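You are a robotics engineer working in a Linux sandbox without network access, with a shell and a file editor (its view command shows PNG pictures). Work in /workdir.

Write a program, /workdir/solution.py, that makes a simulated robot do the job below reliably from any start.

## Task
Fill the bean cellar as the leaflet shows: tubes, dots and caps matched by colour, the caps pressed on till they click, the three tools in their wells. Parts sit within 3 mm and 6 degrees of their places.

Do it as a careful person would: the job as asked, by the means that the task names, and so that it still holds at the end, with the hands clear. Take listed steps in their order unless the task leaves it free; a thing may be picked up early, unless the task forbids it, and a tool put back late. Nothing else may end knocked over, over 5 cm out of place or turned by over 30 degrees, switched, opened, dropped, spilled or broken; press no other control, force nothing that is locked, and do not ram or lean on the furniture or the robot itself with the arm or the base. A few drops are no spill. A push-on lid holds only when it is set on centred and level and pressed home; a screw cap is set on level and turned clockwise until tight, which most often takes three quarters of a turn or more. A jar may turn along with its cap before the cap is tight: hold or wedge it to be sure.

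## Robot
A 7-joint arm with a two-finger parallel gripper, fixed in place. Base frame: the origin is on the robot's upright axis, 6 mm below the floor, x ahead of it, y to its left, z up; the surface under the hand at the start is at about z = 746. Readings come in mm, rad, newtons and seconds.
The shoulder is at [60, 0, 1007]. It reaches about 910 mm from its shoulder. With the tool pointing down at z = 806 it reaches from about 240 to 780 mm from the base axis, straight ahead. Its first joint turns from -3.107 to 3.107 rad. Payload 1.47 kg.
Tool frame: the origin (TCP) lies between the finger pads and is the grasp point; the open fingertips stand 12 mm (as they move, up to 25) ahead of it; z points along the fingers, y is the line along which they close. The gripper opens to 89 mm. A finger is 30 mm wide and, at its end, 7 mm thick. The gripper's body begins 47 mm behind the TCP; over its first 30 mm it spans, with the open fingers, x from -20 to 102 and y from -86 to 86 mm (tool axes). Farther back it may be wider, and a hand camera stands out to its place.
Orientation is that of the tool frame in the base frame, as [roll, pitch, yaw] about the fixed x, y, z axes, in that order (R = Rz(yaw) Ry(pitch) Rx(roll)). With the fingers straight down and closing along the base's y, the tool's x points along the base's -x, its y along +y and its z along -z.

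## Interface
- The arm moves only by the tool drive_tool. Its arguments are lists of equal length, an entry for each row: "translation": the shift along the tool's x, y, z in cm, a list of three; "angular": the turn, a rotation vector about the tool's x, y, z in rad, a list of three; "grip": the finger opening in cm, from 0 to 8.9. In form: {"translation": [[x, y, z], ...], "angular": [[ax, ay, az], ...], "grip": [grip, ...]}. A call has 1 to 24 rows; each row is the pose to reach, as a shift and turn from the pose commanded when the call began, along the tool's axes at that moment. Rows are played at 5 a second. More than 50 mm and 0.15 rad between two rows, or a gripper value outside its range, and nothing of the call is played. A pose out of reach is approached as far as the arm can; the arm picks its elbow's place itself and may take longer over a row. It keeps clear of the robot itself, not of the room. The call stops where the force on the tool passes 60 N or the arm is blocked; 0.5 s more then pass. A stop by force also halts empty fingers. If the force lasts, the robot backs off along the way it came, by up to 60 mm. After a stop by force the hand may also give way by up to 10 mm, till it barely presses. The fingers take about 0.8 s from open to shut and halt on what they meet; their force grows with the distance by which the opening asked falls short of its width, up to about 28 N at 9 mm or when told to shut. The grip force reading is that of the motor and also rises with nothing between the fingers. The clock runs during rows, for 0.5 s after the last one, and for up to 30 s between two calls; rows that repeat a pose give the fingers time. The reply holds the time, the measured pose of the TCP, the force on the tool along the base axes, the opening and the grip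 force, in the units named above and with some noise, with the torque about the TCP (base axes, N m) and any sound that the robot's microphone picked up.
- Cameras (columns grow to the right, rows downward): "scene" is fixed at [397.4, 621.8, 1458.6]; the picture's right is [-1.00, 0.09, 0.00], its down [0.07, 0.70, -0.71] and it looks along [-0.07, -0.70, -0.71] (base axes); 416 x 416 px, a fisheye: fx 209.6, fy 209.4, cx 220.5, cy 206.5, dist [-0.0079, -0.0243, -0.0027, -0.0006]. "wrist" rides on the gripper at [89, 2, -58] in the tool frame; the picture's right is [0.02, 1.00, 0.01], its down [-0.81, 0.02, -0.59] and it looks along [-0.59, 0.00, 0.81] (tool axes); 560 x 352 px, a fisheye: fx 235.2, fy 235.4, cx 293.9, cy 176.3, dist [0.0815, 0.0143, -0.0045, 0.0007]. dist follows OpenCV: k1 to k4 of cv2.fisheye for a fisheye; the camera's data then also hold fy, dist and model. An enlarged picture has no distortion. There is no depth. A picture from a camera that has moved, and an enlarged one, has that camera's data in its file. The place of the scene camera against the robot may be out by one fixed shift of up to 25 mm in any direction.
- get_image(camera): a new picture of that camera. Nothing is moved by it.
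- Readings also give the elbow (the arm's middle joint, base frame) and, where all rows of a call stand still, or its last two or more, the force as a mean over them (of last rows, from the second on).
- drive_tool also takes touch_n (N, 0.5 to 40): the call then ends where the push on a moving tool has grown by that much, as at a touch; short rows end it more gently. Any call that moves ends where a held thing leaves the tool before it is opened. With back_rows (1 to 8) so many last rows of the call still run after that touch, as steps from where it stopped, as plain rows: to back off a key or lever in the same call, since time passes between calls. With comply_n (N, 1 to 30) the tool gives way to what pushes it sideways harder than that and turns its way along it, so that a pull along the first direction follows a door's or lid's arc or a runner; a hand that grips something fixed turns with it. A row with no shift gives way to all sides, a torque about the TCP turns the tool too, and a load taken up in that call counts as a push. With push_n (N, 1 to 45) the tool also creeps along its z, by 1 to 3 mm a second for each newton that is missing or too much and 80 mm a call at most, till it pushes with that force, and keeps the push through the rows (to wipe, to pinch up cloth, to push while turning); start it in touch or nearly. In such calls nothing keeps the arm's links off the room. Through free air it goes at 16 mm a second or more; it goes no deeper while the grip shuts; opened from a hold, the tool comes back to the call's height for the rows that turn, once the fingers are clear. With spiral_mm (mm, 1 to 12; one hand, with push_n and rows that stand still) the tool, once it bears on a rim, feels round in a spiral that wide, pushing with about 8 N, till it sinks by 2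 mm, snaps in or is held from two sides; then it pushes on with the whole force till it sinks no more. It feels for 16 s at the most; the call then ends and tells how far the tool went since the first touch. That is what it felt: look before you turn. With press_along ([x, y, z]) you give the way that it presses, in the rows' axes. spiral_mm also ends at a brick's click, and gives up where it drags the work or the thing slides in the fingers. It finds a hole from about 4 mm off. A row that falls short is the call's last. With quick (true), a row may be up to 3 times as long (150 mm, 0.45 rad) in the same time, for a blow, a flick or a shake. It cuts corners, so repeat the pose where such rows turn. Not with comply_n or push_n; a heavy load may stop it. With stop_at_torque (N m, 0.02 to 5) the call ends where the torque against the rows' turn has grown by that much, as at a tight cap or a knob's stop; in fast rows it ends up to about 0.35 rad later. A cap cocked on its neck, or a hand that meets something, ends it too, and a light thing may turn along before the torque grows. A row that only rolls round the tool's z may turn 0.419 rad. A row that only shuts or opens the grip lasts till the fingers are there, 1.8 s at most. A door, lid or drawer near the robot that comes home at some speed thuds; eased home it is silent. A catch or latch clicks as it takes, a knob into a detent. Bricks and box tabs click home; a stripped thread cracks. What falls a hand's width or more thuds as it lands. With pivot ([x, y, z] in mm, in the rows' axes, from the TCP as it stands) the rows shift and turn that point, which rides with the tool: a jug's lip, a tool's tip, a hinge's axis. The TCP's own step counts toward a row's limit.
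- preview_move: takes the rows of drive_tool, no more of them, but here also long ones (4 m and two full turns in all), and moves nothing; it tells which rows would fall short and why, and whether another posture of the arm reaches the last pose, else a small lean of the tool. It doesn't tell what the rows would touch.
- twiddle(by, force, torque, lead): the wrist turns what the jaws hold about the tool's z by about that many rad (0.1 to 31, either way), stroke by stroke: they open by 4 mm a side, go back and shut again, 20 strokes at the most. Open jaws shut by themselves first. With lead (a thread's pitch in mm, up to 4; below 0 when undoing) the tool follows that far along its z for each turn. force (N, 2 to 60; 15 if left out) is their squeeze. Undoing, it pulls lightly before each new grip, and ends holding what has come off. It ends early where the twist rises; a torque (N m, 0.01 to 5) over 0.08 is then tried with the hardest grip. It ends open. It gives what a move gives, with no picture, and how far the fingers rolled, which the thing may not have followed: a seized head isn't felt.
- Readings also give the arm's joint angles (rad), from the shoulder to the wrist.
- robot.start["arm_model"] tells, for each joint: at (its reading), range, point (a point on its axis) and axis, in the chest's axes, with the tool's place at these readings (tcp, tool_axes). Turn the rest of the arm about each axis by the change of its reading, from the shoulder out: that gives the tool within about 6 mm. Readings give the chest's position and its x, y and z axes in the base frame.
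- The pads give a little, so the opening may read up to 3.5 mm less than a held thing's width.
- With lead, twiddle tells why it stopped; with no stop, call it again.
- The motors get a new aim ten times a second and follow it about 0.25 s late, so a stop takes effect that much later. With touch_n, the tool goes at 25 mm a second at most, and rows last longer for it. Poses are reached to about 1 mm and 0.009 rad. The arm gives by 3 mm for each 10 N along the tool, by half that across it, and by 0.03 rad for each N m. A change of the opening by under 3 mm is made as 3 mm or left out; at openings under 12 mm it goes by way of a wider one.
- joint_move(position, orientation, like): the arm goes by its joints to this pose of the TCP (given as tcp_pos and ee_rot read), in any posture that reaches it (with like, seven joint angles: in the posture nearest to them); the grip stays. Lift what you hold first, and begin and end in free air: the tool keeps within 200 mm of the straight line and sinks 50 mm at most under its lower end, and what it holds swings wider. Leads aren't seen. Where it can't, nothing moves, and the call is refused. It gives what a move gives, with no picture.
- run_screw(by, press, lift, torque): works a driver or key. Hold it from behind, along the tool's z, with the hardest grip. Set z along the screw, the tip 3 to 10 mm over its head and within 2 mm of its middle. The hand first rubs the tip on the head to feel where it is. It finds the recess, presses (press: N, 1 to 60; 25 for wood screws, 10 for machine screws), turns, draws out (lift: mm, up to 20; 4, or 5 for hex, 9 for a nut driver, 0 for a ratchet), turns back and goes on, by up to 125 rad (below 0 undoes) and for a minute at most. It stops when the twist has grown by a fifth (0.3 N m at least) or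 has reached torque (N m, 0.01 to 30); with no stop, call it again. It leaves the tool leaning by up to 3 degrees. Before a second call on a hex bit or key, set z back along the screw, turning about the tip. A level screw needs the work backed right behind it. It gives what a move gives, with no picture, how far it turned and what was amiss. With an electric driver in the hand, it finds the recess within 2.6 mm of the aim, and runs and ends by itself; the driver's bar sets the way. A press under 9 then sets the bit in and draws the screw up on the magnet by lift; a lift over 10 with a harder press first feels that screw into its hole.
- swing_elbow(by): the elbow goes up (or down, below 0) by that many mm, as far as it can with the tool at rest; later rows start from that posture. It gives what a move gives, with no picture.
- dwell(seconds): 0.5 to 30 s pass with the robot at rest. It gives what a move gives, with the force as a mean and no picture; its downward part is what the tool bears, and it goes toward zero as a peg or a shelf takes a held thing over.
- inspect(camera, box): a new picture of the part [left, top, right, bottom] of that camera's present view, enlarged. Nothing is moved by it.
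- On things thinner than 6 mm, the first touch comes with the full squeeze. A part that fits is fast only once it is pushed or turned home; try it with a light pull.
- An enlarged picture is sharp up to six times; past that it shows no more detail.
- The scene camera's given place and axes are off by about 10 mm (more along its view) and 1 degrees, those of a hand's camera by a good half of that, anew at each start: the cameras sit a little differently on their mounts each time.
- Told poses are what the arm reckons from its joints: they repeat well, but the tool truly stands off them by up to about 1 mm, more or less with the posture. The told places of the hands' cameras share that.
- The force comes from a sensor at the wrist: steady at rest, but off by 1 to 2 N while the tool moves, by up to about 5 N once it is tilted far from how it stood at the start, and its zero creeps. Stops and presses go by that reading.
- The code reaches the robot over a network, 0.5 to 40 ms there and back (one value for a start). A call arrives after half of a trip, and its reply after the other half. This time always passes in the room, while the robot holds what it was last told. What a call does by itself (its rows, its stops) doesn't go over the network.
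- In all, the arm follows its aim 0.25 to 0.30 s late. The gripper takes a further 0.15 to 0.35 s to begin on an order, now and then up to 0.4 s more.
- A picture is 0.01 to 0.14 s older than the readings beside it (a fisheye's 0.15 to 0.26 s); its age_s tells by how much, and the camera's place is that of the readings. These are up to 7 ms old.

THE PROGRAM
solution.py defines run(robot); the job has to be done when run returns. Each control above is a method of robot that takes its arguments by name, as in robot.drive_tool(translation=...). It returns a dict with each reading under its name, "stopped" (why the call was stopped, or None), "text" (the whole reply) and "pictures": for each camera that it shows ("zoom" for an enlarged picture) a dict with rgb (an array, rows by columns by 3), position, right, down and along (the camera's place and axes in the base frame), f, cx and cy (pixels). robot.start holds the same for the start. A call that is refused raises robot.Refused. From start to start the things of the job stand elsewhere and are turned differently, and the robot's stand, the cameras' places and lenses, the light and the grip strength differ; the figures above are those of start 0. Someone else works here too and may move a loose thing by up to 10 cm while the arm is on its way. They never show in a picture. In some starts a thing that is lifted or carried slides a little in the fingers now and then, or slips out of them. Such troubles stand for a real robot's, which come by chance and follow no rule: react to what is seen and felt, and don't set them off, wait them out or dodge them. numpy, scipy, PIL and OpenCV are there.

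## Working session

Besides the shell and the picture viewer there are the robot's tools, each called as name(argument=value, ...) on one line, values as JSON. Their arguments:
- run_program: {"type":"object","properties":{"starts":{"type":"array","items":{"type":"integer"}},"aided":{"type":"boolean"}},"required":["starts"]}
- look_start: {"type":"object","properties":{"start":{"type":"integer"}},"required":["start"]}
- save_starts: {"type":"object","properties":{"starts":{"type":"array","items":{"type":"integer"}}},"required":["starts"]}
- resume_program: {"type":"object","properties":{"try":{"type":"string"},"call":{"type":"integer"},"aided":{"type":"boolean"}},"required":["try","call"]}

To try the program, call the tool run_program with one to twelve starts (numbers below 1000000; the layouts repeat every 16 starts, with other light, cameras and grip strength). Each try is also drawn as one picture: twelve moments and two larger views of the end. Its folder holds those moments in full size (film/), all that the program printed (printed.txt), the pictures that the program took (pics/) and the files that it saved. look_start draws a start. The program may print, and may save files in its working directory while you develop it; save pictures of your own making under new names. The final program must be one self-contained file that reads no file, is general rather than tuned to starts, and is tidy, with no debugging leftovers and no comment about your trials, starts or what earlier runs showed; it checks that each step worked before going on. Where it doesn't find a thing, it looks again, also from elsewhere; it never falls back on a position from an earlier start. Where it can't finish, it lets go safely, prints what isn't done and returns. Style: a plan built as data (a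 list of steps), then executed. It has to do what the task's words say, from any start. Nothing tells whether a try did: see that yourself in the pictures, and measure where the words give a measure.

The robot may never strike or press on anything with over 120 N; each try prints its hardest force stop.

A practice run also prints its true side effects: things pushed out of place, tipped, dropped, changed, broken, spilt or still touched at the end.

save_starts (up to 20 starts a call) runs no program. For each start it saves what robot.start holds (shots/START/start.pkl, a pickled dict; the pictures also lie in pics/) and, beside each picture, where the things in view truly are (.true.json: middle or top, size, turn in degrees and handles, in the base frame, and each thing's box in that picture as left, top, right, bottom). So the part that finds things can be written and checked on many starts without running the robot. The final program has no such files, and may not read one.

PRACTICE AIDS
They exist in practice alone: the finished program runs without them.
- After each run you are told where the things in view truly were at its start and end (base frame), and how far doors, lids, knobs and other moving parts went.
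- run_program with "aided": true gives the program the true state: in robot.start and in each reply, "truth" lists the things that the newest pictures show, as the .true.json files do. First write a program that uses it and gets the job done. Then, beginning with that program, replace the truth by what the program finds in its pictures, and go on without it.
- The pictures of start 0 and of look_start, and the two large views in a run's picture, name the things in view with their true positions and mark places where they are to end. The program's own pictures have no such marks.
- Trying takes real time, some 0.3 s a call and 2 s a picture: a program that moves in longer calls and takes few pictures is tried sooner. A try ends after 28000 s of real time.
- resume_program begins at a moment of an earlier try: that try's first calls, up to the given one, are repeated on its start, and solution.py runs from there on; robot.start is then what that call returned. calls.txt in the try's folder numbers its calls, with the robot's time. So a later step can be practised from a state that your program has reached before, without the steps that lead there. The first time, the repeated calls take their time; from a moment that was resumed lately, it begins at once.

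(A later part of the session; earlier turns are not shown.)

```bash
cd /workdir && cat src/c_block.py src/d_shapes.py
```

```text
# ---------------------------------------------------------------- the block

# Drawing of the block's top at scale 1, as (x, y, radius); the scale is measured.
BLOCK_SIZE = np.array([280.0, 115.0, 40.0])
HOLES = np.array([[-112.5 + 45 * i, 28.0, 15.6] for i in range(6)])
WELLS = np.array([[-85.0, -30.0, 10.1], [0.0, -30.0, 11.5], [85.0, -30.0, 7.5]])
DOTS = np.array([[x, 3.0, 5.0] for x in HOLES[:, 0]])
MARKS = np.vstack([HOLES, WELLS, DOTS])
OPENINGS = tuple(range(9))
DOT_MARKS = tuple(range(9, 15))


@dataclass(frozen=True)
class Block:
    top: np.ndarray
    yaw: float
    scale: float

    def point(self, drawn):
        drawn = self.scale * np.asarray(drawn, float)
        return self.top + drawn[..., :1] * heading(self.yaw) + drawn[..., 1:2] * heading(self.yaw + np.pi / 2)

    def rim(self):
        return self.point(BLOCK_SIZE[:2] / 2 * list(itertools.product((-1, -0.5, 0, 0.5, 1), (-1, 1))))

    def circles(self, marks, count=40):
        """Points on the edges of the given marks, with the edges' tangents."""
        ring = heading(self.yaw + np.arange(count) * 2 * np.pi / count)
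        drawn = MARKS[list(marks)]
        points = self.point(drawn)[:, None] + self.scale * drawn[:, 2, None, None] * ring
        return points.reshape(-1, 3), np.tile(np.cross(UP, ring), (len(drawn), 1))

    def changed(self, by):
        return Block(self.top + by[:3], self.yaw + by[3] / 100, self.scale + by[4] / 100)

    def hides(self, eye, points, margin):
        """Whether the block, grown by a margin, stands between the points and the eye."""
        middle = self.top - self.scale * BLOCK_SIZE[2] / 2 * UP
        local = (sight_lines(eye, points) - middle) @ turn(self.yaw * UP)
        return np.any(np.all(np.abs(local) < self.scale * BLOCK_SIZE / 2 + margin, 2), 1)

    @property
    def table_z(self):
        return self.top[2] - self.scale * BLOCK_SIZE[2]


def darkness(shade, size):
    """How much darker a disc of this radius (cells) is than its surroundings, on every side."""
    contrast = []
    for way in heading(np.arange(12) * np.pi / 6)[:, :2]:
        outer, inner = (np.roll(shade, tuple(np.rint(way * r).astype(int)), (0, 1))
                        for r in (1.15 * size + 1.2, 0.75 * size - 0.8))
        contrast.append(np.minimum(outer - inner, 0.8))
    return cv2.GaussianBlur(np.sort(contrast, 0)[:6].mean(0), (0, 0), 1.0)


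def spot_block(view, centre, reach, cell=2.0):
    """The best match of the block's pattern of holes within reach of a point, or None."""
    ticks = np.arange(-reach, reach, cell)
    grid = centre + np.stack([*np.meshgrid(ticks, ticks), np.zeros((len(ticks),) * 2)], -1)
    pixels = view.project(grid)
    shade = np.log(sample(cv2.GaussianBlur(view.rgb.max(2).astype(np.float32), (0, 0), 0.7), pixels) + 8)
    maps = {size: darkness(shade, size / cell) * view.shows(pixels) for size in set(MARKS[:9, 2])}
    spots = [grid[p] for p in peaks(maps[HOLES[0, 2]], 11, 20, 0.15)]
    best, best_score = None, 3.0
    for a, b in itertools.permutations(spots, 2):
        for first, last in itertools.combinations(range(6), 2):
            scale = np.linalg.norm(b - a) / (HOLES[last, 0] - HOLES[first, 0])
            if last - first < 3 or not 0.82 < scale < 1.18:
                continue
            block = Block(np.zeros(3), np.arctan2(*(b - a)[1::-1]), scale)
            block = replace(block, top=a - block.point(HOLES[first]))
            cells = (block.point(MARKS[:9]) - grid[0, 0])[:, :2] / cell
            match = np.array([sample(maps[size], at[None])[0] for size, at in zip(MARKS[:9, 2], cells)])
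            score = np.maximum(match, 0).sum()
            if score > best_score and np.sum(match[:6] > 0.15) >= 5 and np.sum(match[6:] > 0.1) >= 2:
                best, best_score = block, score
    return best


@dataclass
class Edges:
    """Edge points found in a view for the points of an outline."""
    pixels: np.ndarray
    normals: np.ndarray
    good: np.ndarray

    def misfit(self, view, points):
        return np.sum((view.project(points) - self.pixels) * self.normals, 1)[self.good]


def block_edges(view, block, marks, span):
    points, tangents = block.circles(marks)
    outward = unit(np.cross(tangents, view.eye - points))
    pixels, step, offsets, colours = edge_profiles(view, points, outward, span)
    slope = ndimage.gaussian_filter1d(colours, max(1.0, 7.0 / span), axis=1, order=1)
    is_opening = np.repeat(np.isin(marks, OPENINGS), len(points) // len(marks))
    strength = np.where(is_opening[:, None], slope.sum(2), np.abs(slope).sum(2))
    offset, height = crest(strength, offsets)
    found = pixels + step * offset[:, None]
    along = unit(view.project(points + 0.1 * tangents) - pixels)
    return Edges(found, along[:, ::-1] * (1, -1), view.shows(found) & (height > 0.3 * span))


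def fit_block(view, block, marks, free, spans):
    """Fit the free ones of (x, y, z, yaw, scale); also gives the edges and the share that agrees."""
    basis = np.eye(5)[list(free)]
    for span in spans:
        edges = block_edges(view, block, marks, span)
        if edges.good.sum() < 40:
            return block, edges, 0.0
        fit = least_squares(lambda x: edges.misfit(view, block.changed(x @ basis).circles(marks)[0]),
                            np.zeros(len(basis)), loss="cauchy", f_scale=0.4 * span)
        block = block.changed(fit.x @ basis)
    pixels_per_mm = view.focal[0] / np.linalg.norm(block.top - view.eye)
    return block, edges, np.mean(np.abs(fit.fun) < 0.5 * pixels_per_mm)


def calibrate(sightings, block):
    """The camera's fix and the block that best explain hole edges seen from many sides."""
    def misfit(x):
        points = block.changed(x[6:]).circles(OPENINGS)[0]
        fix = x[:6] * (1, 1, 1, 0.002, 0.002, 0.002)
        return np.concatenate([e.misfit(View(p, fix), points) for p, e in sightings] + [0.15 * x[:6]])

    fit = least_squares(misfit, np.zeros(11), loss="soft_l1", f_scale=0.5)
    return fit.x[:6] * (1, 1, 1, 0.002, 0.002, 0.002), block.changed(fit.x[6:]), np.median(np.abs(fit.fun))


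# ---------------------------------------------------------------- the parts


@dataclass(frozen=True)
class Shape:
    """A round part at scale 1; heights count from its foot."""
    name: str
    profile: tuple      # (height, radius) from foot to top
    rings: tuple        # (height, radius) of the edges that run round it
    sides: tuple        # spans of height over which its flanks show
    paints: tuple       # (height, radius, look) of telling spots
    grip_from: float    # height that the fingertips reach down to
    grip_at: float      # height at which the pads bear
    grip_lying: float   # the same when it lies on its side
    lying_slope: float = 0.0
    max_lean: float = 2.2  # more for a part that can come to rest on its head
    tinted: tuple = ()  # (height, radius) of spots that have the part's own colour

    @property
    def height(self):
        return self.profile[-1][0]

    @property
    def width(self):
        return 2 * max(r for _, r in self.profile)

    def radius_at(self, height):
        return np.interp(height, *zip(*self.profile), left=-1, right=-1)


TUBE = Shape("tube", ((0, 15.0), (88, 15.0)),
             rings=((40, 15.2), (64, 15.2), (87.7, 15.0), (88.2, 13.55)), sides=((14, 86),),
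             paints=((52, 15, "vivid"), (76, 0, "dark")), grip_from=54, grip_at=71, grip_lying=60,
             tinted=((43, 15), (61, 15)))
CAP = Shape("cap", ((0, 17.9), (12, 17.9), (16.5, 16.25), (18, 0.1)),
            rings=((0.2, 17.9), (0, 15.6), (16.45, 16.22)), sides=((1, 12),),
            paints=((17, 10, "vivid"), (17, -10, "vivid")), grip_from=2.5, grip_at=8, grip_lying=8,
            max_lean=np.pi, tinted=((9, 8), (9, -8)))
FUNNEL = Shape("funnel", ((0, 9.5), (28, 9.5), (50, 25.0), (60, 25.0)),
               rings=((0, 9.5), (50, 25.0), (60, 25.0), (60.1, 24.2)), sides=((2, 27), (51, 59)),
               paints=((60, 10, "grey"), (60, -14, "grey")), grip_from=36, grip_at=55, grip_lying=55,
               lying_slope=0.3, max_lean=np.pi)
MISTER = Shape("mister", ((0, 10.0), (1.5, 11.0), (50, 11.0), (52.5, 9.0), (52.6, 7.5), (64, 7.5), (64.1, 5.4),
                          (73, 5.4), (74, 4.9)),
               rings=((1.5, 11.0), (50, 11.0), (64, 7.45), (74, 4.7)), sides=((3, 48), (65, 73)),
               paints=((32, 6, "pale"), (69, 0, "dark")), grip_from=34, grip_at=42, grip_lying=42)
BRUSH = Shape("brush", ((0, 7.0), (62, 7.0), (62.1, 7.4), (84, 9.7)),
              rings=((0, 7.0), (50, 7.3), (62, 7.3), (84, 9.3)), sides=((2, 61), (64, 83)),
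              paints=((80, 0, "dark"), (72, 3, "dark"), (45, 3, "warm")), grip_from=46, grip_at=80,
              grip_lying=50)


@dataclass(frozen=True, eq=False)
class Body:
    """A shape at a place; foot and axis may also hold many trial places."""
    shape: Shape
    scale: float
    foot: np.ndarray
    axis: np.ndarray = field(default_factory=UP.copy)
    hue: float = None

    def at(self, height):
        return self.foot + self.scale * height * self.axis

    @property
    def middle(self):
        return self.at(self.shape.height / 2)

    @property
    def lean(self):
        return angle_between(self.axis, UP)

    @property
    def frame(self):
        return swing(UP, unit(self.axis + 1e-6))

    def variants(self):
        """The places that are easily taken for this one: end for end, and quite upright."""
        pivot = np.mean([height for height, _ in self.shape.tinted] or self.shape.height / 2)
        bodies = [self, replace(self, foot=self.at(2 * pivot), axis=-self.axis)]
        bodies += [replace(body, foot=body.middle - self.scale * self.shape.height / 2 * UP, axis=UP)
                   for body in bodies if 0.02 < body.lean < 0.3]
        return [body for body in bodies if body.lean <= self.shape.max_lean]

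    def resting(self, ground, axis):
        """With its middle over points on the ground, and touching that ground."""
        level = np.hypot(axis[0], axis[1])
        lift = max(size * level - height * axis[2] for height, size in self.shape.profile)
        shift = self.scale * at_height(-self.shape.height / 2 * axis, lift)
        return replace(self, foot=ground + shift, axis=axis)

    def moved(self, axes, shift):
        return replace(self, foot=self.foot @ axes.T + shift, axis=self.axis @ axes.T)

    def pick(self, index):
        return replace(self, foot=self.foot[index], axis=np.broadcast_to(self.axis, self.foot.shape)[index])

    def skin(self):
        """Points all over the surface."""
        heights = np.linspace(0, self.shape.height, 2 + int(self.shape.height / 9))
        ring = heading(np.arange(16) * np.pi / 8) @ self.frame.T
        radii = np.maximum(self.shape.radius_at(heights), self.shape.radius_at(heights - 4))
        return (self.at(heights[:, None, None]) + self.scale * radii[:, None, None] * ring).reshape(-1, 3)

    def hides(self, eye, points, margin):
        """Whether the body, grown by a margin, stands between the points and the eye."""
        local = (sight_lines(eye, points) - self.foot) / self.scale
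        height = local @ self.axis
        off_axis = np.sqrt(np.maximum(np.sum(local ** 2, -1) - height ** 2, 0))
        solid = self.shape.radius_at(np.clip(height, 0, self.shape.height)) + margin
        return np.any((off_axis < solid) & (height > -margin) & (height < self.shape.height + margin), 1)

    def facing(self, eye):
        """Per place: foot, axis, the ways towards and past the eye, and the eye's distance and height."""
        foot = np.atleast_2d(self.foot)[:, None]
        axis = np.broadcast_to(self.axis, foot[:, 0].shape)[:, None]
        height = np.sum((eye - foot) * axis, -1, keepdims=True)
        across = eye - foot - height * axis
        distance = np.linalg.norm(across, axis=-1, keepdims=True) + 1e-6
        return foot, axis, across / distance, np.cross(axis, across / distance), distance, height

    def outline(self, eye, spacing):
        """Points and tangents of the edges, per place, about spacing mm apart."""
        height, size, angle, side, slope = outline_table(self.shape, spacing)
        foot, axis, towards, past, distance, eye_height = self.facing(eye)
        height, size = self.scale * height, self.scale * size
        grazing = np.arccos(np.clip((size + slope * (eye_height - height)) / distance, -1, 1))
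        angle = np.where(side == 0, angle, side * grazing)
        out = np.cos(angle) * towards + np.sin(angle) * past
        return foot + height * axis + size * out, np.where(side == 0, np.cross(axis, out), axis + slope * out)

    def paint_points(self, eye, height, size):
        foot, axis, towards, past, _, _ = self.facing(eye)
        angle = np.array([-0.6, 0.0, 0.6])[:, None]
        return foot + self.scale * (height * axis + size * (np.cos(angle) * towards + np.sin(angle) * past))


@functools.lru_cache(maxsize=None)
def outline_table(shape, spacing):
    """Columns of height, radius, angle, flank (-1, 1, or 0 on a ring) and slope for an outline."""
    rows = []
    for height, size in shape.rings:
        count = max(8, int(2 * np.pi * size / spacing))
        rows += [(height, size, 2 * np.pi * i / count, 0, 0) for i in range(count)]
    for low, high in shape.sides:
        slope = (shape.radius_at(high) - shape.radius_at(low)) / (high - low)
        for height in np.linspace(low, high, max(2, int((high - low) / (1.5 * spacing)))):
            rows += [(height, shape.radius_at(height), 0, side, slope) for side in (-1, 1)]
    return np.array(rows).T[..., None]
```

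```bash
cd /workdir && cat src/e_match.py src/f_fit.py
```

```text
# ---------------------------------------------------------------- finding parts

COLOURS = ("red", "orange", "yellow", "green", "blue", "purple")
COLOUR_WHEEL = (-3, 21, 46, 122, 218, 269, 357, 381)  # their angles, and once more round to orange


def hue_and_saturation(colours):
    """Hues count from 0 to 6 here, one for each step from a colour to the next."""
    converted = cv2.cvtColor(colours.astype(np.float32), cv2.COLOR_RGB2HSV)
    return np.interp(converted[..., 0], COLOUR_WHEEL, range(8)), converted[..., 1]


def hue_gap(a, b):
    return np.abs((a - b + 3) % 6 - 3)


def hue_of(sightings):
    """The prevailing hue at points in views."""
    colours = []
    for view, points in sightings:
        pixels = view.project(points)
        colours += list(sample(view.rgb.astype(np.float32), pixels)[view.shows(pixels)])
    if not colours:
        return np.nan
    (hue,), (saturation,) = hue_and_saturation(np.array([colours]))
    return hue[np.argmin(np.minimum(hue_gap(hue[:, None], hue), 0.8) @ saturation ** 2)]


def colour_names(hues):
    """Give each hue a different one of the colour names."""
    gaps = np.nan_to_num(hue_gap(np.array(hues)[:, None], np.arange(6)), nan=1.5)
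    return [COLOURS[column] for column in linear_sum_assignment(np.minimum(gaps, 1.5) ** 2)[1]]


def edge_field(view, blur):
    """The edges' direction at each pixel, as a doubled angle whose length nears 1 on a clear edge."""
    smooth = cv2.GaussianBlur(np.sqrt(view.rgb.astype(np.float32)), (0, 0), blur)
    dx, dy = (blur * cv2.Sobel(smooth, cv2.CV_32F, *order, scale=1 / 8) for order in ((1, 0), (0, 1)))
    xx, yy, xy = (dx * dx).sum(2), (dy * dy).sum(2), (dx * dy).sum(2)
    return np.dstack([xx - yy, 2 * xy]) / (xx + yy + 0.08)[..., None]


def paint_maps(view):
    """For each look that a spot can have, how well each pixel of a wide view has it (0 to 1)."""
    colour = cv2.GaussianBlur(view.rgb.astype(np.float32), (0, 0), 0.8) + 4
    around = cv2.medianBlur(np.ascontiguousarray(view.rgb), 71).astype(np.float32) + 4
    value = colour.max(2)
    saturation = 1 - colour.min(2) / value
    unlike = np.linalg.norm(unit(colour) - unit(around), axis=2)
    grey = ramp(saturation, 0.45, 0.25)
    return {"dark": ramp(value / around.max(2), 0.9, 0.6),
            "vivid": ramp(saturation, 0.2, 0.45) * ramp(unlike, 0.02, 0.12) * ramp(value, 25, 50),
            "grey": grey * ramp(unlike, 0.03, 0.12),
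            "pale": grey * ramp(colour.min(2) / around.min(2), 0.7, 1.1),
            "warm": ramp(1 - colour[..., 2] / colour[..., 0], 0.25, 0.5)}


def paint_score(view, maps, trials):
    """Per trial place: how well its telling spots match, and whether the view shows them."""
    score, shown = 1.0, True
    for height, size, look in trials.shape.paints:
        pixels = view.project(trials.paint_points(view.eye, height, size))
        score = score * sample(maps[look], pixels).mean(1)
        shown = shown & view.shows(pixels).all(1)
    return score ** (1 / len(trials.shape.paints)), shown


def tint_score(view, trials):
    """Per trial place: how well the part's own colour shows where it should (0 to 1)."""
    if trials.hue is None:
        return np.ones(len(np.atleast_2d(trials.foot)))
    points = np.concatenate([trials.paint_points(view.eye, *spot) for spot in trials.shape.tinted], 1)
    pixels = view.project(points)
    hue, saturation = hue_and_saturation(sample(view.rgb, pixels))
    match, shown = ramp(hue_gap(hue, trials.hue), 0.75, 0.45) * ramp(saturation, 0.1, 0.25), view.shows(pixels)
    return ramp((np.sum(match * shown, 1) + 0.2) / (shown.sum(1) + 0.3), 0.0, 0.8)


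def outline_score(view, edges, trials, spacing=6.0):
    """Per trial place: how well the picture's edges follow the outline (up to 1)."""
    points, tangents = trials.outline(view.eye, spacing)
    *_, distance, height = trials.facing(view.eye)
    _, firsts, groups = np.unique(np.rint(np.arctan2(height, distance).ravel() / 0.1),
                                  return_index=True, return_inverse=True)
    seen = ~np.array([trials.pick(i).hides(view.eye, points[i], -0.3) for i in firsts])[groups]
    pixels = view.project(points)
    along = unit(view.project(points + 0.2 * tangents) - pixels)
    found = sample(edges, pixels)
    agree = (found[..., 0] * (along[..., 1] ** 2 - along[..., 0] ** 2)
             - found[..., 1] * 2 * along[..., 0] * along[..., 1])
    shown = seen & view.shows(pixels)
    return np.sum(agree * shown, 1) / np.maximum(shown.sum(1), 0.5 * seen.sum(1) + 1)


class Survey:
    """Several wide views of the table, searched together; known things are left out of them."""

    def __init__(self, views, known=()):
        self.layers = []
        for view in views:
            free = view.cover([body.skin() for body in known]) == 0
            maps = {look: free * values for look, values in paint_maps(view).items()}
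            self.layers.append((view, maps, edge_field(view, 1.2)))

    def score(self, trials, outlines):
        total, weight = 0.0, 0.5
        for view, maps, edges in self.layers:
            score, shown = paint_score(view, maps, trials)
            score = score * tint_score(view, trials)
            if outlines:
                score = score * outline_score(view, edges, trials)
            nearness = shown * np.minimum(1.0, (450 / np.linalg.norm(trials.foot - view.eye, axis=1)) ** 4)
            total, weight = total + score * nearness, weight + nearness
        return total / weight

    def search(self, trials, count):
        """The best-matching distinct places among the trials, as (score, body)."""
        likely = trials.pick(np.argsort(-self.score(trials, False))[:len(trials.foot) // 15 + 1])
        scores = self.score(likely, True)
        found = []
        while len(found) < count and scores.max() > 0:
            found.append((scores.max(), likely.pick(scores.argmax())))
            scores[np.linalg.norm((likely.middle - found[-1][1].middle)[:, :2], axis=1) < 26] = 0
        return found

    def polish(self, body, free):
        """Slide the body, or move it every way if it is free, till it matches best; gives (score, body)."""
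        ticks = np.array([0, -1, 1])
        nudges = lattice(ticks, ticks, *((ticks, 3 * ticks, 3 * ticks) if free else ([0], [0], [0])))
        for size in (3, 3, 3, 1.5, 1.5, 0.8):
            trials = nudged(body, body.frame, size * nudges)
            scores = self.score(trials, True)
            body = trials.pick(scores.argmax())
        return scores.max(), body

    def hue(self, body):
        height, size, _ = body.shape.paints[0]
        return hue_of([(view, body.paint_points(view.eye, height, size)[0]) for view, _, _ in self.layers])


def best_distinct(scored, count, apart):
    """The best of (score, body) pairs, leaving out those with both ends near a better one's."""
    kept = []
    for score, body in sorted(scored, key=lambda entry: -entry[0]):
        ends = np.array([[0], [body.shape.height]])
        if all(np.linalg.norm(body.at(ends) - other.at(ends), axis=1).max() > apart for _, other in kept):
            kept.append((score, body))
    return kept[:count]


# ---------------------------------------------------------------- measuring parts


def nudged(body, frame, by):
    """The body shifted by[:3] along the frame's axes and leant by[3:] (degrees) about its x and y."""
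    by = np.asarray(by, float)
    axis = Rotation.from_rotvec(np.radians(by[..., 3:]) @ frame[:, :2].T).apply(body.axis)
    pivot = body.at(body.shape.grip_at) + by[..., :3] @ frame.T
    return replace(body, foot=pivot - body.scale * body.shape.grip_at * axis, axis=axis)


def body_edges(view, body, others, span):
    """Edges near the body's outline; also the number of outline points that should show."""
    points, tangents = (part[0] for part in body.outline(view.eye, 1.2))
    outward = unit(np.cross(tangents, view.eye - points))
    pixels, step, offsets, colours = edge_profiles(view, points, outward, span)
    slope = ndimage.gaussian_filter1d(np.sqrt(colours), 4.5 / span, axis=1, order=1) * 30 / span
    offset, height = crest(np.linalg.norm(slope, axis=2) * np.exp(-(offsets / span) ** 2), offsets)
    seen = np.all((pixels > 3) & (pixels < view.size - 4), 1)
    seen &= ~body.hides(view.eye, points, -0.25) & ~fingers_hide(view, points)
    for other in others:
        seen &= ~other.hides(view.eye, points, 1.0)
    along = unit(view.project(points + 0.1 * tangents) - pixels)
    return Edges(pixels + step * offset[:, None], along[:, ::-1] * (1, -1), seen & (height > 0.7)), seen.sum()


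def colour_weight(view, trials):
    return 0.4 + 0.6 * tint_score(view, trials)


def refine(view, body, frame, spread, start, others=()):
    """Fit a nudge of the body to the edges, each number kept near 0 within its spread.

    Returns the fitted body and its match: the share of its outline that lies on an edge.
    """
    by = np.asarray(start, float)
    pixels_per_mm = view.focal[0] / np.linalg.norm(body.middle - view.eye)
    for span in (2.0, 1.2, 0.7):
        edges, expected = body_edges(view, nudged(body, frame, by), others, span)
        if edges.good.sum() < 20:
            return nudged(body, frame, by), 0.0

        def misfit(x):
            return edges.misfit(view, nudged(body, frame, x).outline(view.eye, 1.2)[0][0]) / pixels_per_mm

        def cost(x):
            error = misfit(x) / (0.2 * span)
            return np.concatenate([0.35 * np.sign(error) * np.sqrt(np.log1p(error ** 2)), x / spread])

        by = least_squares(cost, by, method="lm", diff_step=1e-4, max_nfev=90).x
    fitted = nudged(body, frame, by)
    return fitted, np.sum(np.abs(misfit(by)) < 0.3) / max(expected, 60) * colour_weight(view, fitted)[0]


def measure(view, body, frame, nudges, spread, others=()):
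    """Try the nudges on the body, refine the best few and return the best fit with its share."""
    pixels_per_mm = view.focal[0] / np.linalg.norm(body.middle - view.eye)
    outline = body.outline(view.eye, 6.0)[0][0]
    outline = outline[~body.hides(view.eye, outline, -0.3)]
    view = view.without([other.skin() for other in others
                         if isinstance(other, Body) and other.hides(view.eye, outline, 0.0).any()])
    trials = nudged(body, frame, nudges)
    scores = outline_score(view, edge_field(view, 0.6 * pixels_per_mm), trials, 3.5) * colour_weight(view, trials)
    fits = []
    for _ in range(3):
        start = nudges[scores.argmax()]
        scores[np.abs(nudges - start).max(1) < 2.5] = -1
        fits.append(refine(view, body, frame, spread, start + 1e-2, others))
    return max(fits, key=lambda fit: fit[1])


def locate(view, guess, others):
    """Measure a part that is within a few mm of the guess, and upright if the guess is."""
    if guess.lean < 0.02:
        ticks = np.arange(-6, 6.1, 1.5)
        nudges, lean = lattice(ticks, ticks, (-4, 0, 4), [0], [0]), 0.3
    else:
        ticks = np.arange(-4.5, 4.6, 1.5)
        nudges, lean = lattice(ticks, ticks, ticks, (-5, 0, 5), (-5, 0, 5)), 10
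    return measure(view, guess, guess.frame, nudges, np.array([10, 10, 10, lean, lean]), others)


def stand(view, body, z, others):
    """The body measured again, given that it stands upright at this height."""
    sight = body.middle - view.eye
    guess = replace(body, foot=at_height(body.middle + sight * (z - body.foot[2]) / min(sight[2], -50), z), axis=UP)
    return refine(view, guess, np.eye(3), np.array([10, 10, 0.05, 0.1, 0.1]), np.full(5, 0.01), others)[0]
```

```bash
cd /workdir && cat src/ex_leaflet.py src/g_arm.py src/h_grasp.py
```

```text
# ---------------------------------------------------------------- the leaflet

LEAFLET_WIDTH, LEAFLET_HEIGHT, LEAFLET_LEAN = 420.0, 300.0, 0.52


@dataclass(frozen=True)
class Leaflet:
    """The leaflet leans back from its foot; the hand has to keep off it, and the search off its drawings."""
    foot: np.ndarray
    back: np.ndarray

    def skin(self):
        rising = np.sin(LEAFLET_LEAN) * self.back + np.cos(LEAFLET_LEAN) * UP
        spots = lattice(np.linspace(-0.52, 0.52, 30) * LEAFLET_WIDTH, np.linspace(0, LEAFLET_HEIGHT, 20))
        return self.foot - 5 * self.back + spots @ [np.cross(UP, self.back), rising]

    def covers(self, points):
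        local = points - self.foot
        return (local @ self.back > 0) & (np.abs(local @ np.cross(UP, self.back)) < LEAFLET_WIDTH / 2)


def find_leaflet(views, block, cell=4.0):
    """Its foot is the long straight edge beyond the block at which the table gives way to white."""
    ticks = np.arange(-600, 600, cell)
    centre = polar(azimuth(block.top), radius(block.top) + 200, block.table_z)
    square = lattice(ticks, ticks, [0]).reshape(len(ticks), len(ticks), 3)
    total, count = 0.0, 1e-6
    for view in views:
        pixels = view.project(centre + square)
        shown = view.shows(pixels)
        total, count = total + shown * np.log(sample(view.rgb, pixels).min(2) + 30.0), count + shown
    paleness = np.where(count > 1, total / count, 0).astype(np.float32)
    found = []
    for angle in azimuth(block.top) + np.arange(-1.1, 1.1, 0.02):
        grid = square[60:-60] @ turn(angle * UP).T
        turned = sample(paleness, (grid[..., 1::-1] - ticks[0]) / cell)
        edge = ramp(turned[2:] - turned[:-2], 0.05, 0.4) * (turned[:-2] > 3.5)
        score = ndimage.uniform_filter1d(edge, int(LEAFLET_WIDTH / cell), axis=1, mode="constant")
        found.append((score.max(), Leaflet(centre + grid[1:-1].reshape(-1, 3)[score.argmax()], heading(angle))))
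    score, leaflet = max(found, key=lambda entry: entry[0])
    return leaflet if score > 0.4 else None


# ---------------------------------------------------------------- the arm

FULL_OPENING = 89.0
MAX_ROWS = 24
WRIST_BEHIND, WRIST_ASIDE = 247.0, 76.0  # from the TCP
FOREARM_RADIUS = 62.0


class Trouble(Exception):
    """A step did not go as planned."""


def within_reach(position, axes):
    """Whether the wrist is in the arm's range."""
    flange = position - WRIST_BEHIND * axes[:, 2] - SHOULDER
    along = flange @ axes[:, 2]
    stretch = np.hypot(along, np.linalg.norm(flange - along * axes[:, 2]) - WRIST_ASIDE)
    roll = wrap(np.arctan2(axes[1, 1], axes[0, 1]) + np.pi / 2 - azimuth(position))
    return 190.0 < stretch < 632.0 and abs(roll) < 2.65


def forearm(position, axes):
    """Points along the forearm from the wrist on, as low as it may lie."""
    flange = position - WRIST_BEHIND * axes[:, 2]
    aside = -heading(azimuth(flange)) - 2 * UP
    wrist = flange + WRIST_ASIDE * unit(aside - (aside @ axes[:, 2]) * axes[:, 2])
    return wrist + np.arange(0, 201, 40)[:, None] * unit(SHOULDER + 100 * UP - wrist)


class Arm:
    """Moves in the base frame, and pictures from the hand's camera."""

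    def __init__(self, robot):
        self.robot = robot
        self.opening = FULL_OPENING
        self.held = None    # the part in the fingers, in the tool's axes
        self.clicked = False
        self.fix = np.zeros(6)
        self.read(robot.start)
        self.lens = robot.start["pictures"]["wrist"]
        view = View(self.lens)
        self.camera_place = (view.eye - self.position) @ self.axes
        self.camera_axes = self.axes.T @ view.axes

    def read(self, reply, commanded=None):
        self.position = np.array(reply["tcp_pos"], float)
        self.axes = Rotation.from_euler("xyz", reply["ee_rot"]).as_matrix()
        self.width = reply["grip_width"]
        self.force = np.array(reply["contact_force"], float)
        self.joints = reply["joint angles"]
        self.clicked |= bool(re.search("heard:.*(snap|click)", reply["text"]))
        if commanded:
            self.track(*commanded)
        else:
            self.aim, self.aim_axes, self.aim_readings = self.position, self.axes, 1
        if self.held and self.width < self.opening + 2:
            self.held = None
            raise Trouble("it slipped out of the fingers")

    def track(self, position, axes):
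        """Rows count from the commanded pose, so that is kept as the aim; free moves pull it to the readings."""
        way = np.linalg.norm(position - self.aim)
        free = way > 3 and np.linalg.norm(self.force) < 6.5
        self.aim_readings = min(self.aim_readings + free, 5)
        gain, error = free / self.aim_readings, self.position - position
        self.aim = position + free * np.clip(max(way / 300, np.linalg.norm(error) - 1), gain, 1) * error
        self.aim_axes = turn(gain * Rotation.from_matrix(self.axes @ axes.T).as_rotvec()) @ axes

    def in_hand(self):
        return self.held.moved(self.axes, self.position)

    def hold(self, body):
        self.held = body.moved(self.axes.T, -self.position @ self.axes)

    def play(self, poses, **options):
        """Run through the poses; tells whether the last one was reached without a stop."""
        for first in range(0, len(poses), MAX_ROWS):
            rows = poses[first:first + MAX_ROWS]
            reply = self.robot.drive_tool(
                translation=[((p - self.aim) @ self.aim_axes / 10).tolist() for p, _ in rows],
                angular=[Rotation.from_matrix(self.aim_axes.T @ a).as_rotvec().tolist() for _, a in rows],
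                grip=[float(self.opening) / 10] * len(rows), **options)
            arrived = not reply["stopped"] and "out of reach" not in reply["text"]
            self.read(reply, rows[-1] if arrived and "push_n" not in options else None)
            if not arrived:
                return False
        return True

    def line(self, position, axes=None, step=30.0, rest=0, **options):
        """Go straight, at most step mm a row, and stay there for rest more rows."""
        rotvec = Rotation.from_matrix((self.aim_axes if axes is None else axes) @ self.aim_axes.T).as_rotvec()
        count = int(np.ceil(max(np.linalg.norm(position - self.aim) / step, np.linalg.norm(rotvec) / 0.1, 1)))
        poses = [(self.aim + share * (position - self.aim), turn(share * rotvec) @ self.aim_axes)
                 for share in np.arange(1, count + 1) / count]
        return self.play(poses + poses[-1:] * rest, **options)

    def feel_to(self, position, axes=None, rest=2):
        """Go straight and slowly to a pose, on a way that should be free."""
        arrived = self.line(position, axes, step=5.0, rest=rest, touch_n=5)
        if not arrived and np.linalg.norm(self.position - position) > 3:
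            raise Trouble("something was in the way")

    def rise(self, z, **options):
        return self.aim[2] >= z or self.line(at_height(self.aim, z), **options)

    def travel(self, position, axes, rest=2):
        """Go round the shoulder, rolling the wrist the way that its range allows."""
        def coordinates(place, frame):
            roll, pitch, yaw = Rotation.from_matrix(frame).as_euler("xyz")
            return np.array([azimuth(place), radius(place), place[2],
                             roll % (2 * np.pi), pitch, wrap(yaw - azimuth(place))])

        start = coordinates(self.aim, self.aim_axes)
        change = coordinates(position, axes) - start
        length = np.linalg.norm([change[0] * max(start[1], radius(position)), *change[1:3]])
        rolling = np.hypot(abs(change[0] + change[5]) + abs(change[3]), change[4])
        count = int(np.ceil(max(length / 42, rolling / 0.13, 1)))
        shares = np.cumsum([0.3, 0.7] + [1.0] * (count - 1) + [0.7, 0.3]) / (count + 1)
        poses = [(polar(*c[:3]), Rotation.from_euler("xyz", [c[3], c[4], c[5] + c[0]]).as_matrix())
                 for c in start + shares[:, None] * change]
        return self.play(poses + poses[-1:] * rest)

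    def unwind(self, position, axes):
        """Go to a high pose by the joints, with the elbow up and the wrist rolled the short way."""
        angles = Rotation.from_matrix(axes).as_euler("xyz")
        like = [azimuth(position), 0.0, 0.0, 1.8, 0.0, 1.3, -wrap(angles[2] - azimuth(position))]
        self.read(self.robot.joint_move(position=position.tolist(), orientation=angles.tolist(),
                                        like=[float(angle) for angle in like]))

    def set_opening(self, opening):
        self.opening = np.clip(opening, 0.0, FULL_OPENING)
        self.play([(self.aim, self.aim_axes)] * 2)

    def eye_at(self, position, axes):
        return position + axes @ self.camera_place

    def facing_pose(self, target, axes, distance):
        """The tool's pose that has the target at this distance, in the free part of the picture."""
        return target - axes @ (distance * self.camera_axes @ (0.0, -0.15, 0.99) + self.camera_place), axes

    def snapshot(self):
        return self.view_of(self.robot.get_image(camera="wrist")["pictures"]["wrist"])

    def close_up(self, points):
        """An enlarged picture of the part of the view that holds these points."""
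        right, down, along = (self.axes @ self.camera_axes).T
        view = View({**self.lens, "position": self.eye_at(self.position, self.axes),
                     "right": right, "down": down, "along": along}, self.fix)
        pixels = view.project(points)
        low = np.clip(pixels.min(0) - 10, 0, view.size - 40)
        high = np.clip(pixels.max(0) + 10, low + 40, view.size)
        box = [int(value) for value in (*low, *high)]
        return self.view_of(self.robot.inspect(camera="wrist", box=box)["pictures"]["zoom"])

    def view_of(self, picture):
        fingers = box_corners(hand_boxes(self.width)[[0, 1, 2, 4, 5, 6]]) @ self.axes.T + self.position
        return View({**picture, "hand": (self.position, self.axes, self.width)}, self.fix).without(fingers)


# ---------------------------------------------------------------- grasps

CARRY_HEIGHT = 230.0    # of the TCP over the table
LEAN_LIMIT = 0.3        # a part that leans less than this stands, upright or on its head
UPRIGHT_TILTS = (0.0, 0.1, -0.15, 0.2, 0.3, 0.4, 0.5, 0.6, 0.7)
LYING_TILTS = (-0.4, -0.25, 0.0, 0.3, 0.6, 0.8, 0.95)
INVERTED_TILTS = (1.0, 0.85, -0.4, -0.25)
ROLLS = np.arange(-2.4, 2.41, 0.15)


@dataclass(frozen=True, eq=False)
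class Grasp:
    """How to take a part."""
    axes: np.ndarray    # of the tool
    offset: np.ndarray  # of the TCP from the part's foot
    width: float        # of the part between the pads
    opening: float      # of the fingers on their way to it
    cost: float

    def held(self, body):
        """The part in the tool's axes."""
        return replace(body, foot=-self.offset @ self.axes, axis=body.axis @ self.axes)


def upright_grasp(body, yaw, tilt):
    axes = body.frame @ tool_axes(yaw, tilt)
    width = body.scale * body.shape.width
    tips = body.scale * body.shape.grip_from
    aside = np.clip((body.scale * body.shape.grip_at - tips) * np.sin(tilt), -8, 8)
    if body.shape is CAP:
        aside = np.clip(40 * tilt, -6, 6)
    tips += (15 - abs(aside)) * abs(np.sin(tilt))
    return axes, tips * body.axis - axes @ (-aside, 0.0, fingertip_reach(width)), width


def fallen_grasp(body, height, axes):
    """The pads' lower corners go past the axis at this height, as far as the ground allows."""
    width = 2 * body.scale * body.shape.radius_at(height + np.array([-4, 0, 4])).max()
    steep, aslant = -axes[2, 2], axes[2, 0]
    depth = body.at(height)[2] - body.skin()[:, 2].min() - 2.5
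    bite = np.clip(depth / (steep + abs(aslant)), 3, 10)
    aside = (15 - bite) * np.clip(aslant / 0.25, -1, 1)
    return axes, body.at(height) - body.foot - axes @ (-aside, 0.0, fingertip_reach(width) - bite), width


def grasps(body):
    """The ways to take a part as it stands or lies, the plainest first."""
    bearing = azimuth(body.foot)
    if body.lean < LEAN_LIMIT:
        ways = [(upright_grasp(body, bearing + roll, tilt), abs(roll) + 30 * abs(tilt))
                for roll in ROLLS for tilt in UPRIGHT_TILTS]
    elif body.lean > np.pi - LEAN_LIMIT:
        height, frame = min(14, body.shape.height / 3), swing(UP, -body.axis)
        ways = [(fallen_grasp(body, height, frame @ tool_axes(bearing + roll, tilt)), 3 * abs(roll) + 8 * rank)
                for roll in ROLLS for rank, tilt in enumerate(INVERTED_TILTS)]
    else:
        along = np.arctan2(body.axis[1], body.axis[0])
        ways = [(fallen_grasp(body, body.shape.grip_lying, tool_axes(yaw, tilt)), 10 * abs(tilt))
                for yaw in (along, along + np.pi) for tilt in LYING_TILTS]
    return sorted((Grasp(axes, offset, width, width + 2 * gap, cost + 1.5 * (7 - gap))
                   for (axes, offset, width), cost in ways for gap in (7.0, 4.0)), key=lambda grasp: grasp.cost)


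def upright_tilt(held):
    """The tool's tilt at which a held part stands upright."""
    return np.arctan2(held.axis[0], -held.axis[2])


class Surroundings:
    """What the hand has to keep clear of: the table with its boards, and points on things."""

    def __init__(self, table_z, points):
        self.table_z, self.points = table_z, points

    def room(self, position, axes, opening):
        """The least distance of hand and forearm from anything, on the straight way down to a pose."""
        boxes = hand_boxes(opening)
        corners = box_corners(boxes) @ axes.T + position
        low, high = corners.min((0, 1)) - 10, corners.max((0, 1)) + 10
        near = self.points[np.all((self.points > low) & (self.points < high), 1)]
        local = (near - position - np.array([0, 15, 30, 50])[:, None, None] * UP) @ axes
        hand_room = box_distance(local, boxes).min(initial=corners[8:, :, 2].min() - self.table_z - 5)
        bone = forearm(position, axes)
        arm_room = min(cdist(bone, self.points).min(), bone[0, 2] - self.table_z - 20) - FOREARM_RADIUS
        return min(hand_room, arm_room)

    def cost(self, position, axes, opening):
        """How awkward a pose is; endless where it is out of reach or the hand would hit something."""
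        if not all(within_reach(at_height(position, z), axes) for z in (position[2], self.table_z + CARRY_HEIGHT)):
            return np.inf
        room = self.room(position, axes, opening)
        return 5 * max(0, 4 - room) + max(0, 10 - room) if room > -4 else np.inf
```

```bash
cd /workdir && cat src/i_scene.py
```

```text
# ---------------------------------------------------------------- the plan


@dataclass(frozen=True)
class Step:
    """Put one part in its place: by the dot of its colour, or in a well."""
    shape: Shape
    colour: str = None
    well: int = None

    @property
    def tube(self):
        return Step(TUBE, self.colour)

    def __str__(self):
        return f"{self.colour} {self.shape.name}" if self.colour else self.shape.name


PLAN = ([Step(TUBE, colour) for colour in COLOURS] + [Step(CAP, colour) for colour in COLOURS]
        + [Step(FUNNEL, well=0), Step(MISTER, well=1), Step(BRUSH, well=2)])
MAX_ATTEMPTS = 8

WELL_DEPTH = 28.0       # at scale 1, as the next two
CAP_OVERLAP = 12.0
RESTING_HEIGHTS = (0.0, 5.0, 16.0, 40.0)  # on the table, in a board's well, on a board, on the block
CLEAR_HEIGHT = 122.0    # over the table; no part reaches this high
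SURVEY_HEIGHT = 315.0   # of the TCP
SURVEY_STATIONS = ((-0.85, 380), (-0.35, 380), (0.15, 380), (0.6, 380), (1.05, 380),  # bearing from the block's,
                   (0.9, 590), (0.6, 590), (0.25, 590), (-0.2, 590), (-0.6, 590))     # distance from the shoulder
SIDE_LOOKS = ((0, 0), (1.2, 0), (-1.2, 0), (2.3, 0), (-2.3, 0), (0, 1.0), (0.8, 1.0), (-0.8, 1.0))  # roll, tilt
DOWNWARD_TILT = 0.57    # of the tool, for the camera to look down
PRESS_FORCE = 47.0


# ---------------------------------------------------------------- knowing where things are


class Scene:
    """What is known of the table, and the looks that keep it up to date."""

    def __init__(self, arm):
        self.arm = arm
        self.block = self.leaflet = None
        self.holes = {}     # colour -> its hole in the block's drawing
        self.bodies = {}    # step -> its part, where that is known to stand
        self.lost = {}      # step -> where its part was missed
        self.hues = dict(zip(COLOURS, range(6)))  # colour -> its hue in this light

    def height(self, over_table):
        return (self.block.table_z if self.block else ROUGH_TABLE_Z) + over_table

    def others(self, *steps):
        return [body for step, body in self.bodies.items() if step not in steps]

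    def hiders(self, *steps):
        return self.others(*steps) + ([self.arm.in_hand()] if self.arm.held else [])

    def surroundings(self, *steps):
        top = self.block.point(lattice(np.linspace(-140, 140, 36), np.linspace(-57.5, 57.5, 12)))
        things = filter(None, [self.leaflet, *self.others(*steps)])
        return Surroundings(self.height(0), np.vstack([top] + [thing.skin() for thing in things]))

    def hidden(self, pose, points, *steps):
        """The share of the points that the other parts hide from the camera at this pose."""
        eye = self.arm.eye_at(*pose)
        return np.mean(np.any([body.hides(eye, points, 2.0) for body in self.others(*steps)], 0))

    def seat(self, step):
        """The part of a step as it is to end."""
        scale = self.block.scale
        foot = self.block.point(self.holes[step.colour] if step.colour else WELLS[step.well])
        lift = TUBE.height - CAP_OVERLAP if step.shape is CAP else 0.0
        return Body(step.shape, scale, foot + scale * (lift - WELL_DEPTH) * UP, hue=self.hues.get(step.colour))

    def seated(self, step):
        """Whether the part is in its place; a cap may still have to be pressed down."""
        if step not in self.bodies or self.bodies[step].lean > 0.1:
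            return False
        error = self.bodies[step].middle - self.seat(step).middle
        return np.hypot(*error[:2]) < 3 and -3 < error[2] < (9 if step.shape is CAP else 3)

    # -- getting about

    def go(self, position, axes):
        """Travel at height; the arm's posture is set anew where it has wound itself up."""
        arm = self.arm
        arm.rise(self.height(CARRY_HEIGHT))
        if abs(arm.joints[2]) > (2.2 if arm.held else 1.3) or not arm.travel(position, axes):
            arm.rise(self.height(SURVEY_HEIGHT))
            arm.unwind(polar(azimuth(position), 480, self.height(SURVEY_HEIGHT)), axes)
            if not arm.travel(position, axes):
                raise Trouble("the arm did not get there")

    def go_over(self, position, axes):
        """Travel above everything and come down to a pose that is clear of it all."""
        self.go(at_height(position, max(self.height(CARRY_HEIGHT), position[2])), axes)
        if self.arm.aim[2] > position[2] + 3 and not self.arm.line(position, rest=2):
            raise Trouble("the way down was blocked")

    def face(self, point, distance):
        """Turn the camera on a point, from above where the arm reaches that far."""
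        for tilt in (DOWNWARD_TILT, 0.3, 0.8, 1.0, 0.0):
            position, axes = self.arm.facing_pose(point, tool_axes(azimuth(point), tilt), distance)
            if within_reach(position, axes) and radius(position) < 680:
                return self.go_over(position, axes)
        raise Trouble("it is out of sight")

    def viewpoints(self, step, body):
        """Poses for slanting looks at a part from different sides, the freest first."""
        surroundings, poses = self.surroundings(), []
        lowest = self.height(CARRY_HEIGHT if self.arm.held else CLEAR_HEIGHT + 45)
        for roll, tilt in SIDE_LOOKS:
            position, axes = self.arm.facing_pose(body.middle, tool_axes(azimuth(body.middle) + roll, tilt), 210)
            pose = at_height(position, max(position[2], lowest)), axes
            if surroundings.cost(*pose, FULL_OPENING) == 0:
                poses.append(pose)
        return sorted(poses, key=lambda pose: round(self.hidden(pose, body.skin(), step), 1))

    # -- the block

    def find_block(self):
        arm = self.arm
        bearing = azimuth(arm.position)
        block = spot_block(View(arm.lens), at_height(arm.position, self.height(40)), 560)
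        arm.rise(self.height(330))
        arm.unwind(polar(bearing, 460, self.height(340)), tool_axes(bearing, 0.3))
        bearings = sorted(np.arange(-1.8, 1.9, 0.45), key=lambda angle: abs(angle - bearing))
        while True:
            if block:
                self.face(block.top, 300)
                view = arm.close_up(block.rim())
                block = spot_block(view, block.top, 220)
                if block and fit_block(view, block, OPENINGS, (0, 1, 3, 4), (4, 2))[2] > 0.6:
                    return block, view
            if not bearings:
                raise Trouble("the block was not found")
            bearing = bearings.pop(0)
            self.go(polar(bearing, 480, self.height(340)), tool_axes(bearing, DOWNWARD_TILT))
            block = spot_block(arm.snapshot(), at_height(arm.position, self.height(40)), 450)

    def study_block(self):
        """Look at the block from many sides, which also tells how the camera sits on the hand."""
        arm = self.arm
        block, view = self.find_block()
        views = [view]
        for roll, tilt, distance, along in ((1.4, 0.0, 280, -30), (2.4, 0.0, 190, 50), (0.5, 0.0, 190, -50),
                                            (-1.0, 0.0, 190, 50), (-2.4, 0.0, 190, -50), (-1.4, 0.5, 300, 0)):
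            axes = tool_axes(azimuth(block.top) + roll, tilt)
            pose = arm.facing_pose(block.point((along, 0)), axes, distance)
            if within_reach(*pose) and arm.travel(*pose):
                views.append(arm.close_up(block.rim()))
        sightings = []
        for view in views:
            seen = spot_block(view, block.top, 220)
            if seen:
                sightings.append((view.picture, fit_block(view, seen, OPENINGS, (0, 1, 3, 4), (4, 2))[1]))
        fix, block, _ = calibrate(sightings, block)
        sightings = [(v.picture, block_edges(View(v.picture, fix), block, OPENINGS, 1.5)) for v in views]
        fix, block, misfit = calibrate(sightings, block)
        if misfit > 1.0 or len(views) < 4:
            raise Trouble("the views of the block do not agree")
        arm.fix, self.block = fix, block
        views = [View(view.picture, fix) for view in views]
        hues = [hue_of([(view, block.point(dot[None])) for view in views]) for dot in DOTS]
        self.holes = dict(zip(colour_names(hues), HOLES))

    def shift_block(self, block):
        """Note the block's new place; what sits in it has gone along."""
        axes = turn((block.yaw - self.block.yaw) * UP)
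        for step in filter(self.seated, PLAN):
            self.bodies[step] = self.bodies[step].moved(axes, block.top - axes @ self.block.top)
        self.block = block

    def follow_block(self, view, guess=None):
        """Measure the block anew by the dots and holes that show; tells whether that worked."""
        guess, hiders = guess or self.block, self.hiders()
        marks = [i for i, mark in enumerate(guess.point(MARKS)[:, None])
                 if view.shows(view.project(mark))[0] and not any(b.hides(view.eye, mark, 3.0)[0] for b in hiders)]
        if len(marks) < 2:
            return False
        free = (0, 1, 3) if np.ptp(MARKS[marks, 0]) > 120 else (0, 1)
        block, _, share = fit_block(view, guess, marks, free, (4, 2, 1.2))
        if share > 0.6:
            self.shift_block(block)
        return share > 0.6

    def refind_block(self):
        for distance in (330, 400):
            self.face(self.block.top, distance)
            if self.follow_block(self.arm.close_up(self.block.rim())):
                return
            guess = spot_block(self.arm.snapshot(), self.block.top, 300)
            if guess and self.follow_block(self.arm.close_up(guess.rim()), replace(guess, scale=self.block.scale)):
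                return
        raise Trouble("the block is not where it was")

    # -- the parts

    def scan(self, stations, height, ground):
        """A survey from (bearing, distance) stations, and those points on the ground that are worth searching."""
        views = []
        for bearing, distance in stations:
            self.go(polar(bearing, np.clip(distance, 340, 620), self.height(height)), tool_axes(bearing, DOWNWARD_TILT))
            views.append(self.arm.snapshot())
        self.leaflet = self.leaflet or find_leaflet(views, self.block)
        return Survey(views, self.others()), ground[~self.leaflet.covers(ground)] if self.leaflet else ground

    def scan_table(self, aside=0.0):
        middle = azimuth(self.block.top)
        ground = lattice(np.arange(-900, 1000, 5), np.arange(-900, 900, 5), [self.height(0)])
        inside = (np.abs(radius(ground.T) - 560) < 320) & (np.abs(wrap(azimuth(ground.T) - middle)) < 1.3)
        stations = [(middle + (1 + aside) * offset - aside, distance) for offset, distance in SURVEY_STATIONS]
        return self.scan(stations, SURVEY_HEIGHT, ground[inside])

    def scan_round(self, point):
        bearing, distance = azimuth(point), np.clip(radius(point) - 40, 400, 600)
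        stations = [(bearing + aside / distance, distance + out) for aside, out in ((-120, 20), (0, -90), (120, 20))]
        offsets = lattice(np.arange(-200, 201, 5), np.arange(-200, 201, 5), [0])
        ground = at_height(point, self.height(0)) + offsets[np.linalg.norm(offsets, axis=1) < 200]
        return self.scan(stations, CARRY_HEIGHT, ground)

    def survey(self):
        survey, ground = self.scan_table()
        for shape in (CAP, FUNNEL, TUBE, MISTER, BRUSH):
            steps = [step for step in PLAN if step.shape is shape]
            trials = Body(shape, self.block.scale, ground + (16 if shape is CAP else 2.5) * UP)
            polished = [survey.polish(body, False) for _, body in survey.search(trials, len(steps) + 2)]
            found = [body for _, body in best_distinct(polished, len(steps), 20)]
            hues = [survey.hue(body) for body in found]
            if shape.tinted and found:
                steps = [Step(shape, colour) for colour in colour_names(hues)]
            for step, body, hue in zip(steps, found, hues):
                if shape is CAP and hue_gap(hue, self.hues[step.colour]) < 0.7:
                    self.hues[step.colour] = hue
                self.bodies[step] = replace(body, hue=self.hues.get(step.colour))

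    def examine(self, step, guesses, view=None):
        """Measure a part close up, near one of the guesses; tells whether it is there."""
        view = view or self.arm.close_up(np.vstack([guess.skin() for guess in guesses]))
        hiders = self.hiders(step) + [self.block]
        body, match = max((locate(view, guess, hiders) for guess in guesses), key=lambda fit: fit[1])
        if match < 0.5:
            self.bodies.pop(step, None)
            self.lost.setdefault(step, guesses[0].middle)
            return False
        self.bodies[step] = body
        levels = [self.seat(step).foot[2]] if self.seated(step) else self.height(body.scale * np.array(RESTING_HEIGHTS))
        level = min(levels, key=lambda z: abs(z - body.foot[2]))
        if body.lean < 0.05 and abs(level - body.foot[2]) < 3:
            self.bodies[step] = stand(view, body, level, hiders)
        return True

    def sight(self, step):
        if not self.examine(step, [self.bodies[step]]):
            raise Trouble("it is no longer where it was")
        return self.bodies[step]

    def shows_seated(self, step, view=None):
        return self.examine(step, [self.seat(step)], view) and self.seated(step)

    def verify(self, step):
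        """Whether a part is in its place, by a look from here or else from other sides."""
        if self.shows_seated(step):
            return True
        for pose in self.viewpoints(step, self.seat(step))[:3]:
            self.go_over(*pose)
            if self.shows_seated(step):
                return True
        return False

    def confirm(self, step, guess):
        """Whether looks from two sides agree that a part is near the guess."""
        looks = []
        for pose in self.viewpoints(step, guess)[:3]:
            self.go_over(*pose)
            looks.append(self.examine(step, guess.variants()))
            guess = self.bodies.get(step, guess)
            if looks.count(looks[-1]) == 2:
                break
        return step in self.bodies

    def candidates(self, step, survey, ground):
        """Where a stray part may be, standing, lying or leaning; the likeliest first."""
        model = self.seat(step)
        slope = step.shape.lying_slope
        axes = [UP, -UP, *(np.cos(slope) * heading(np.arange(24) * np.pi / 12) + np.sin(slope) * UP)]
        axes = [axis for axis in axes if angle_between(axis, UP) <= step.shape.max_lean]
        found = []
        for axis, level in itertools.product(axes, (0, 16, 40)):
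            found += survey.search(model.resting(ground + model.scale * level * UP, axis), 2)
        found += survey.search(replace(model, foot=np.array([self.seat(other).foot for other in PLAN])), 1)
        polished = [survey.polish(body, True) for _, body in best_distinct(found, 16, 14)]
        return [body for score, body in best_distinct(polished, 3, 20) if score > 0.1]

    def seek(self, step):
        """Look for a stray part: first round where it was missed, then all over the table."""
        centre = self.lost.get(step, self.arm.position)
        for scan in (lambda: self.scan_round(centre), self.scan_table, lambda: self.scan_table(0.15)):
            if any(self.confirm(step, body) for body in self.candidates(step, *scan())):
                self.lost.pop(step, None)
                return
        raise Trouble("it was not found")
```

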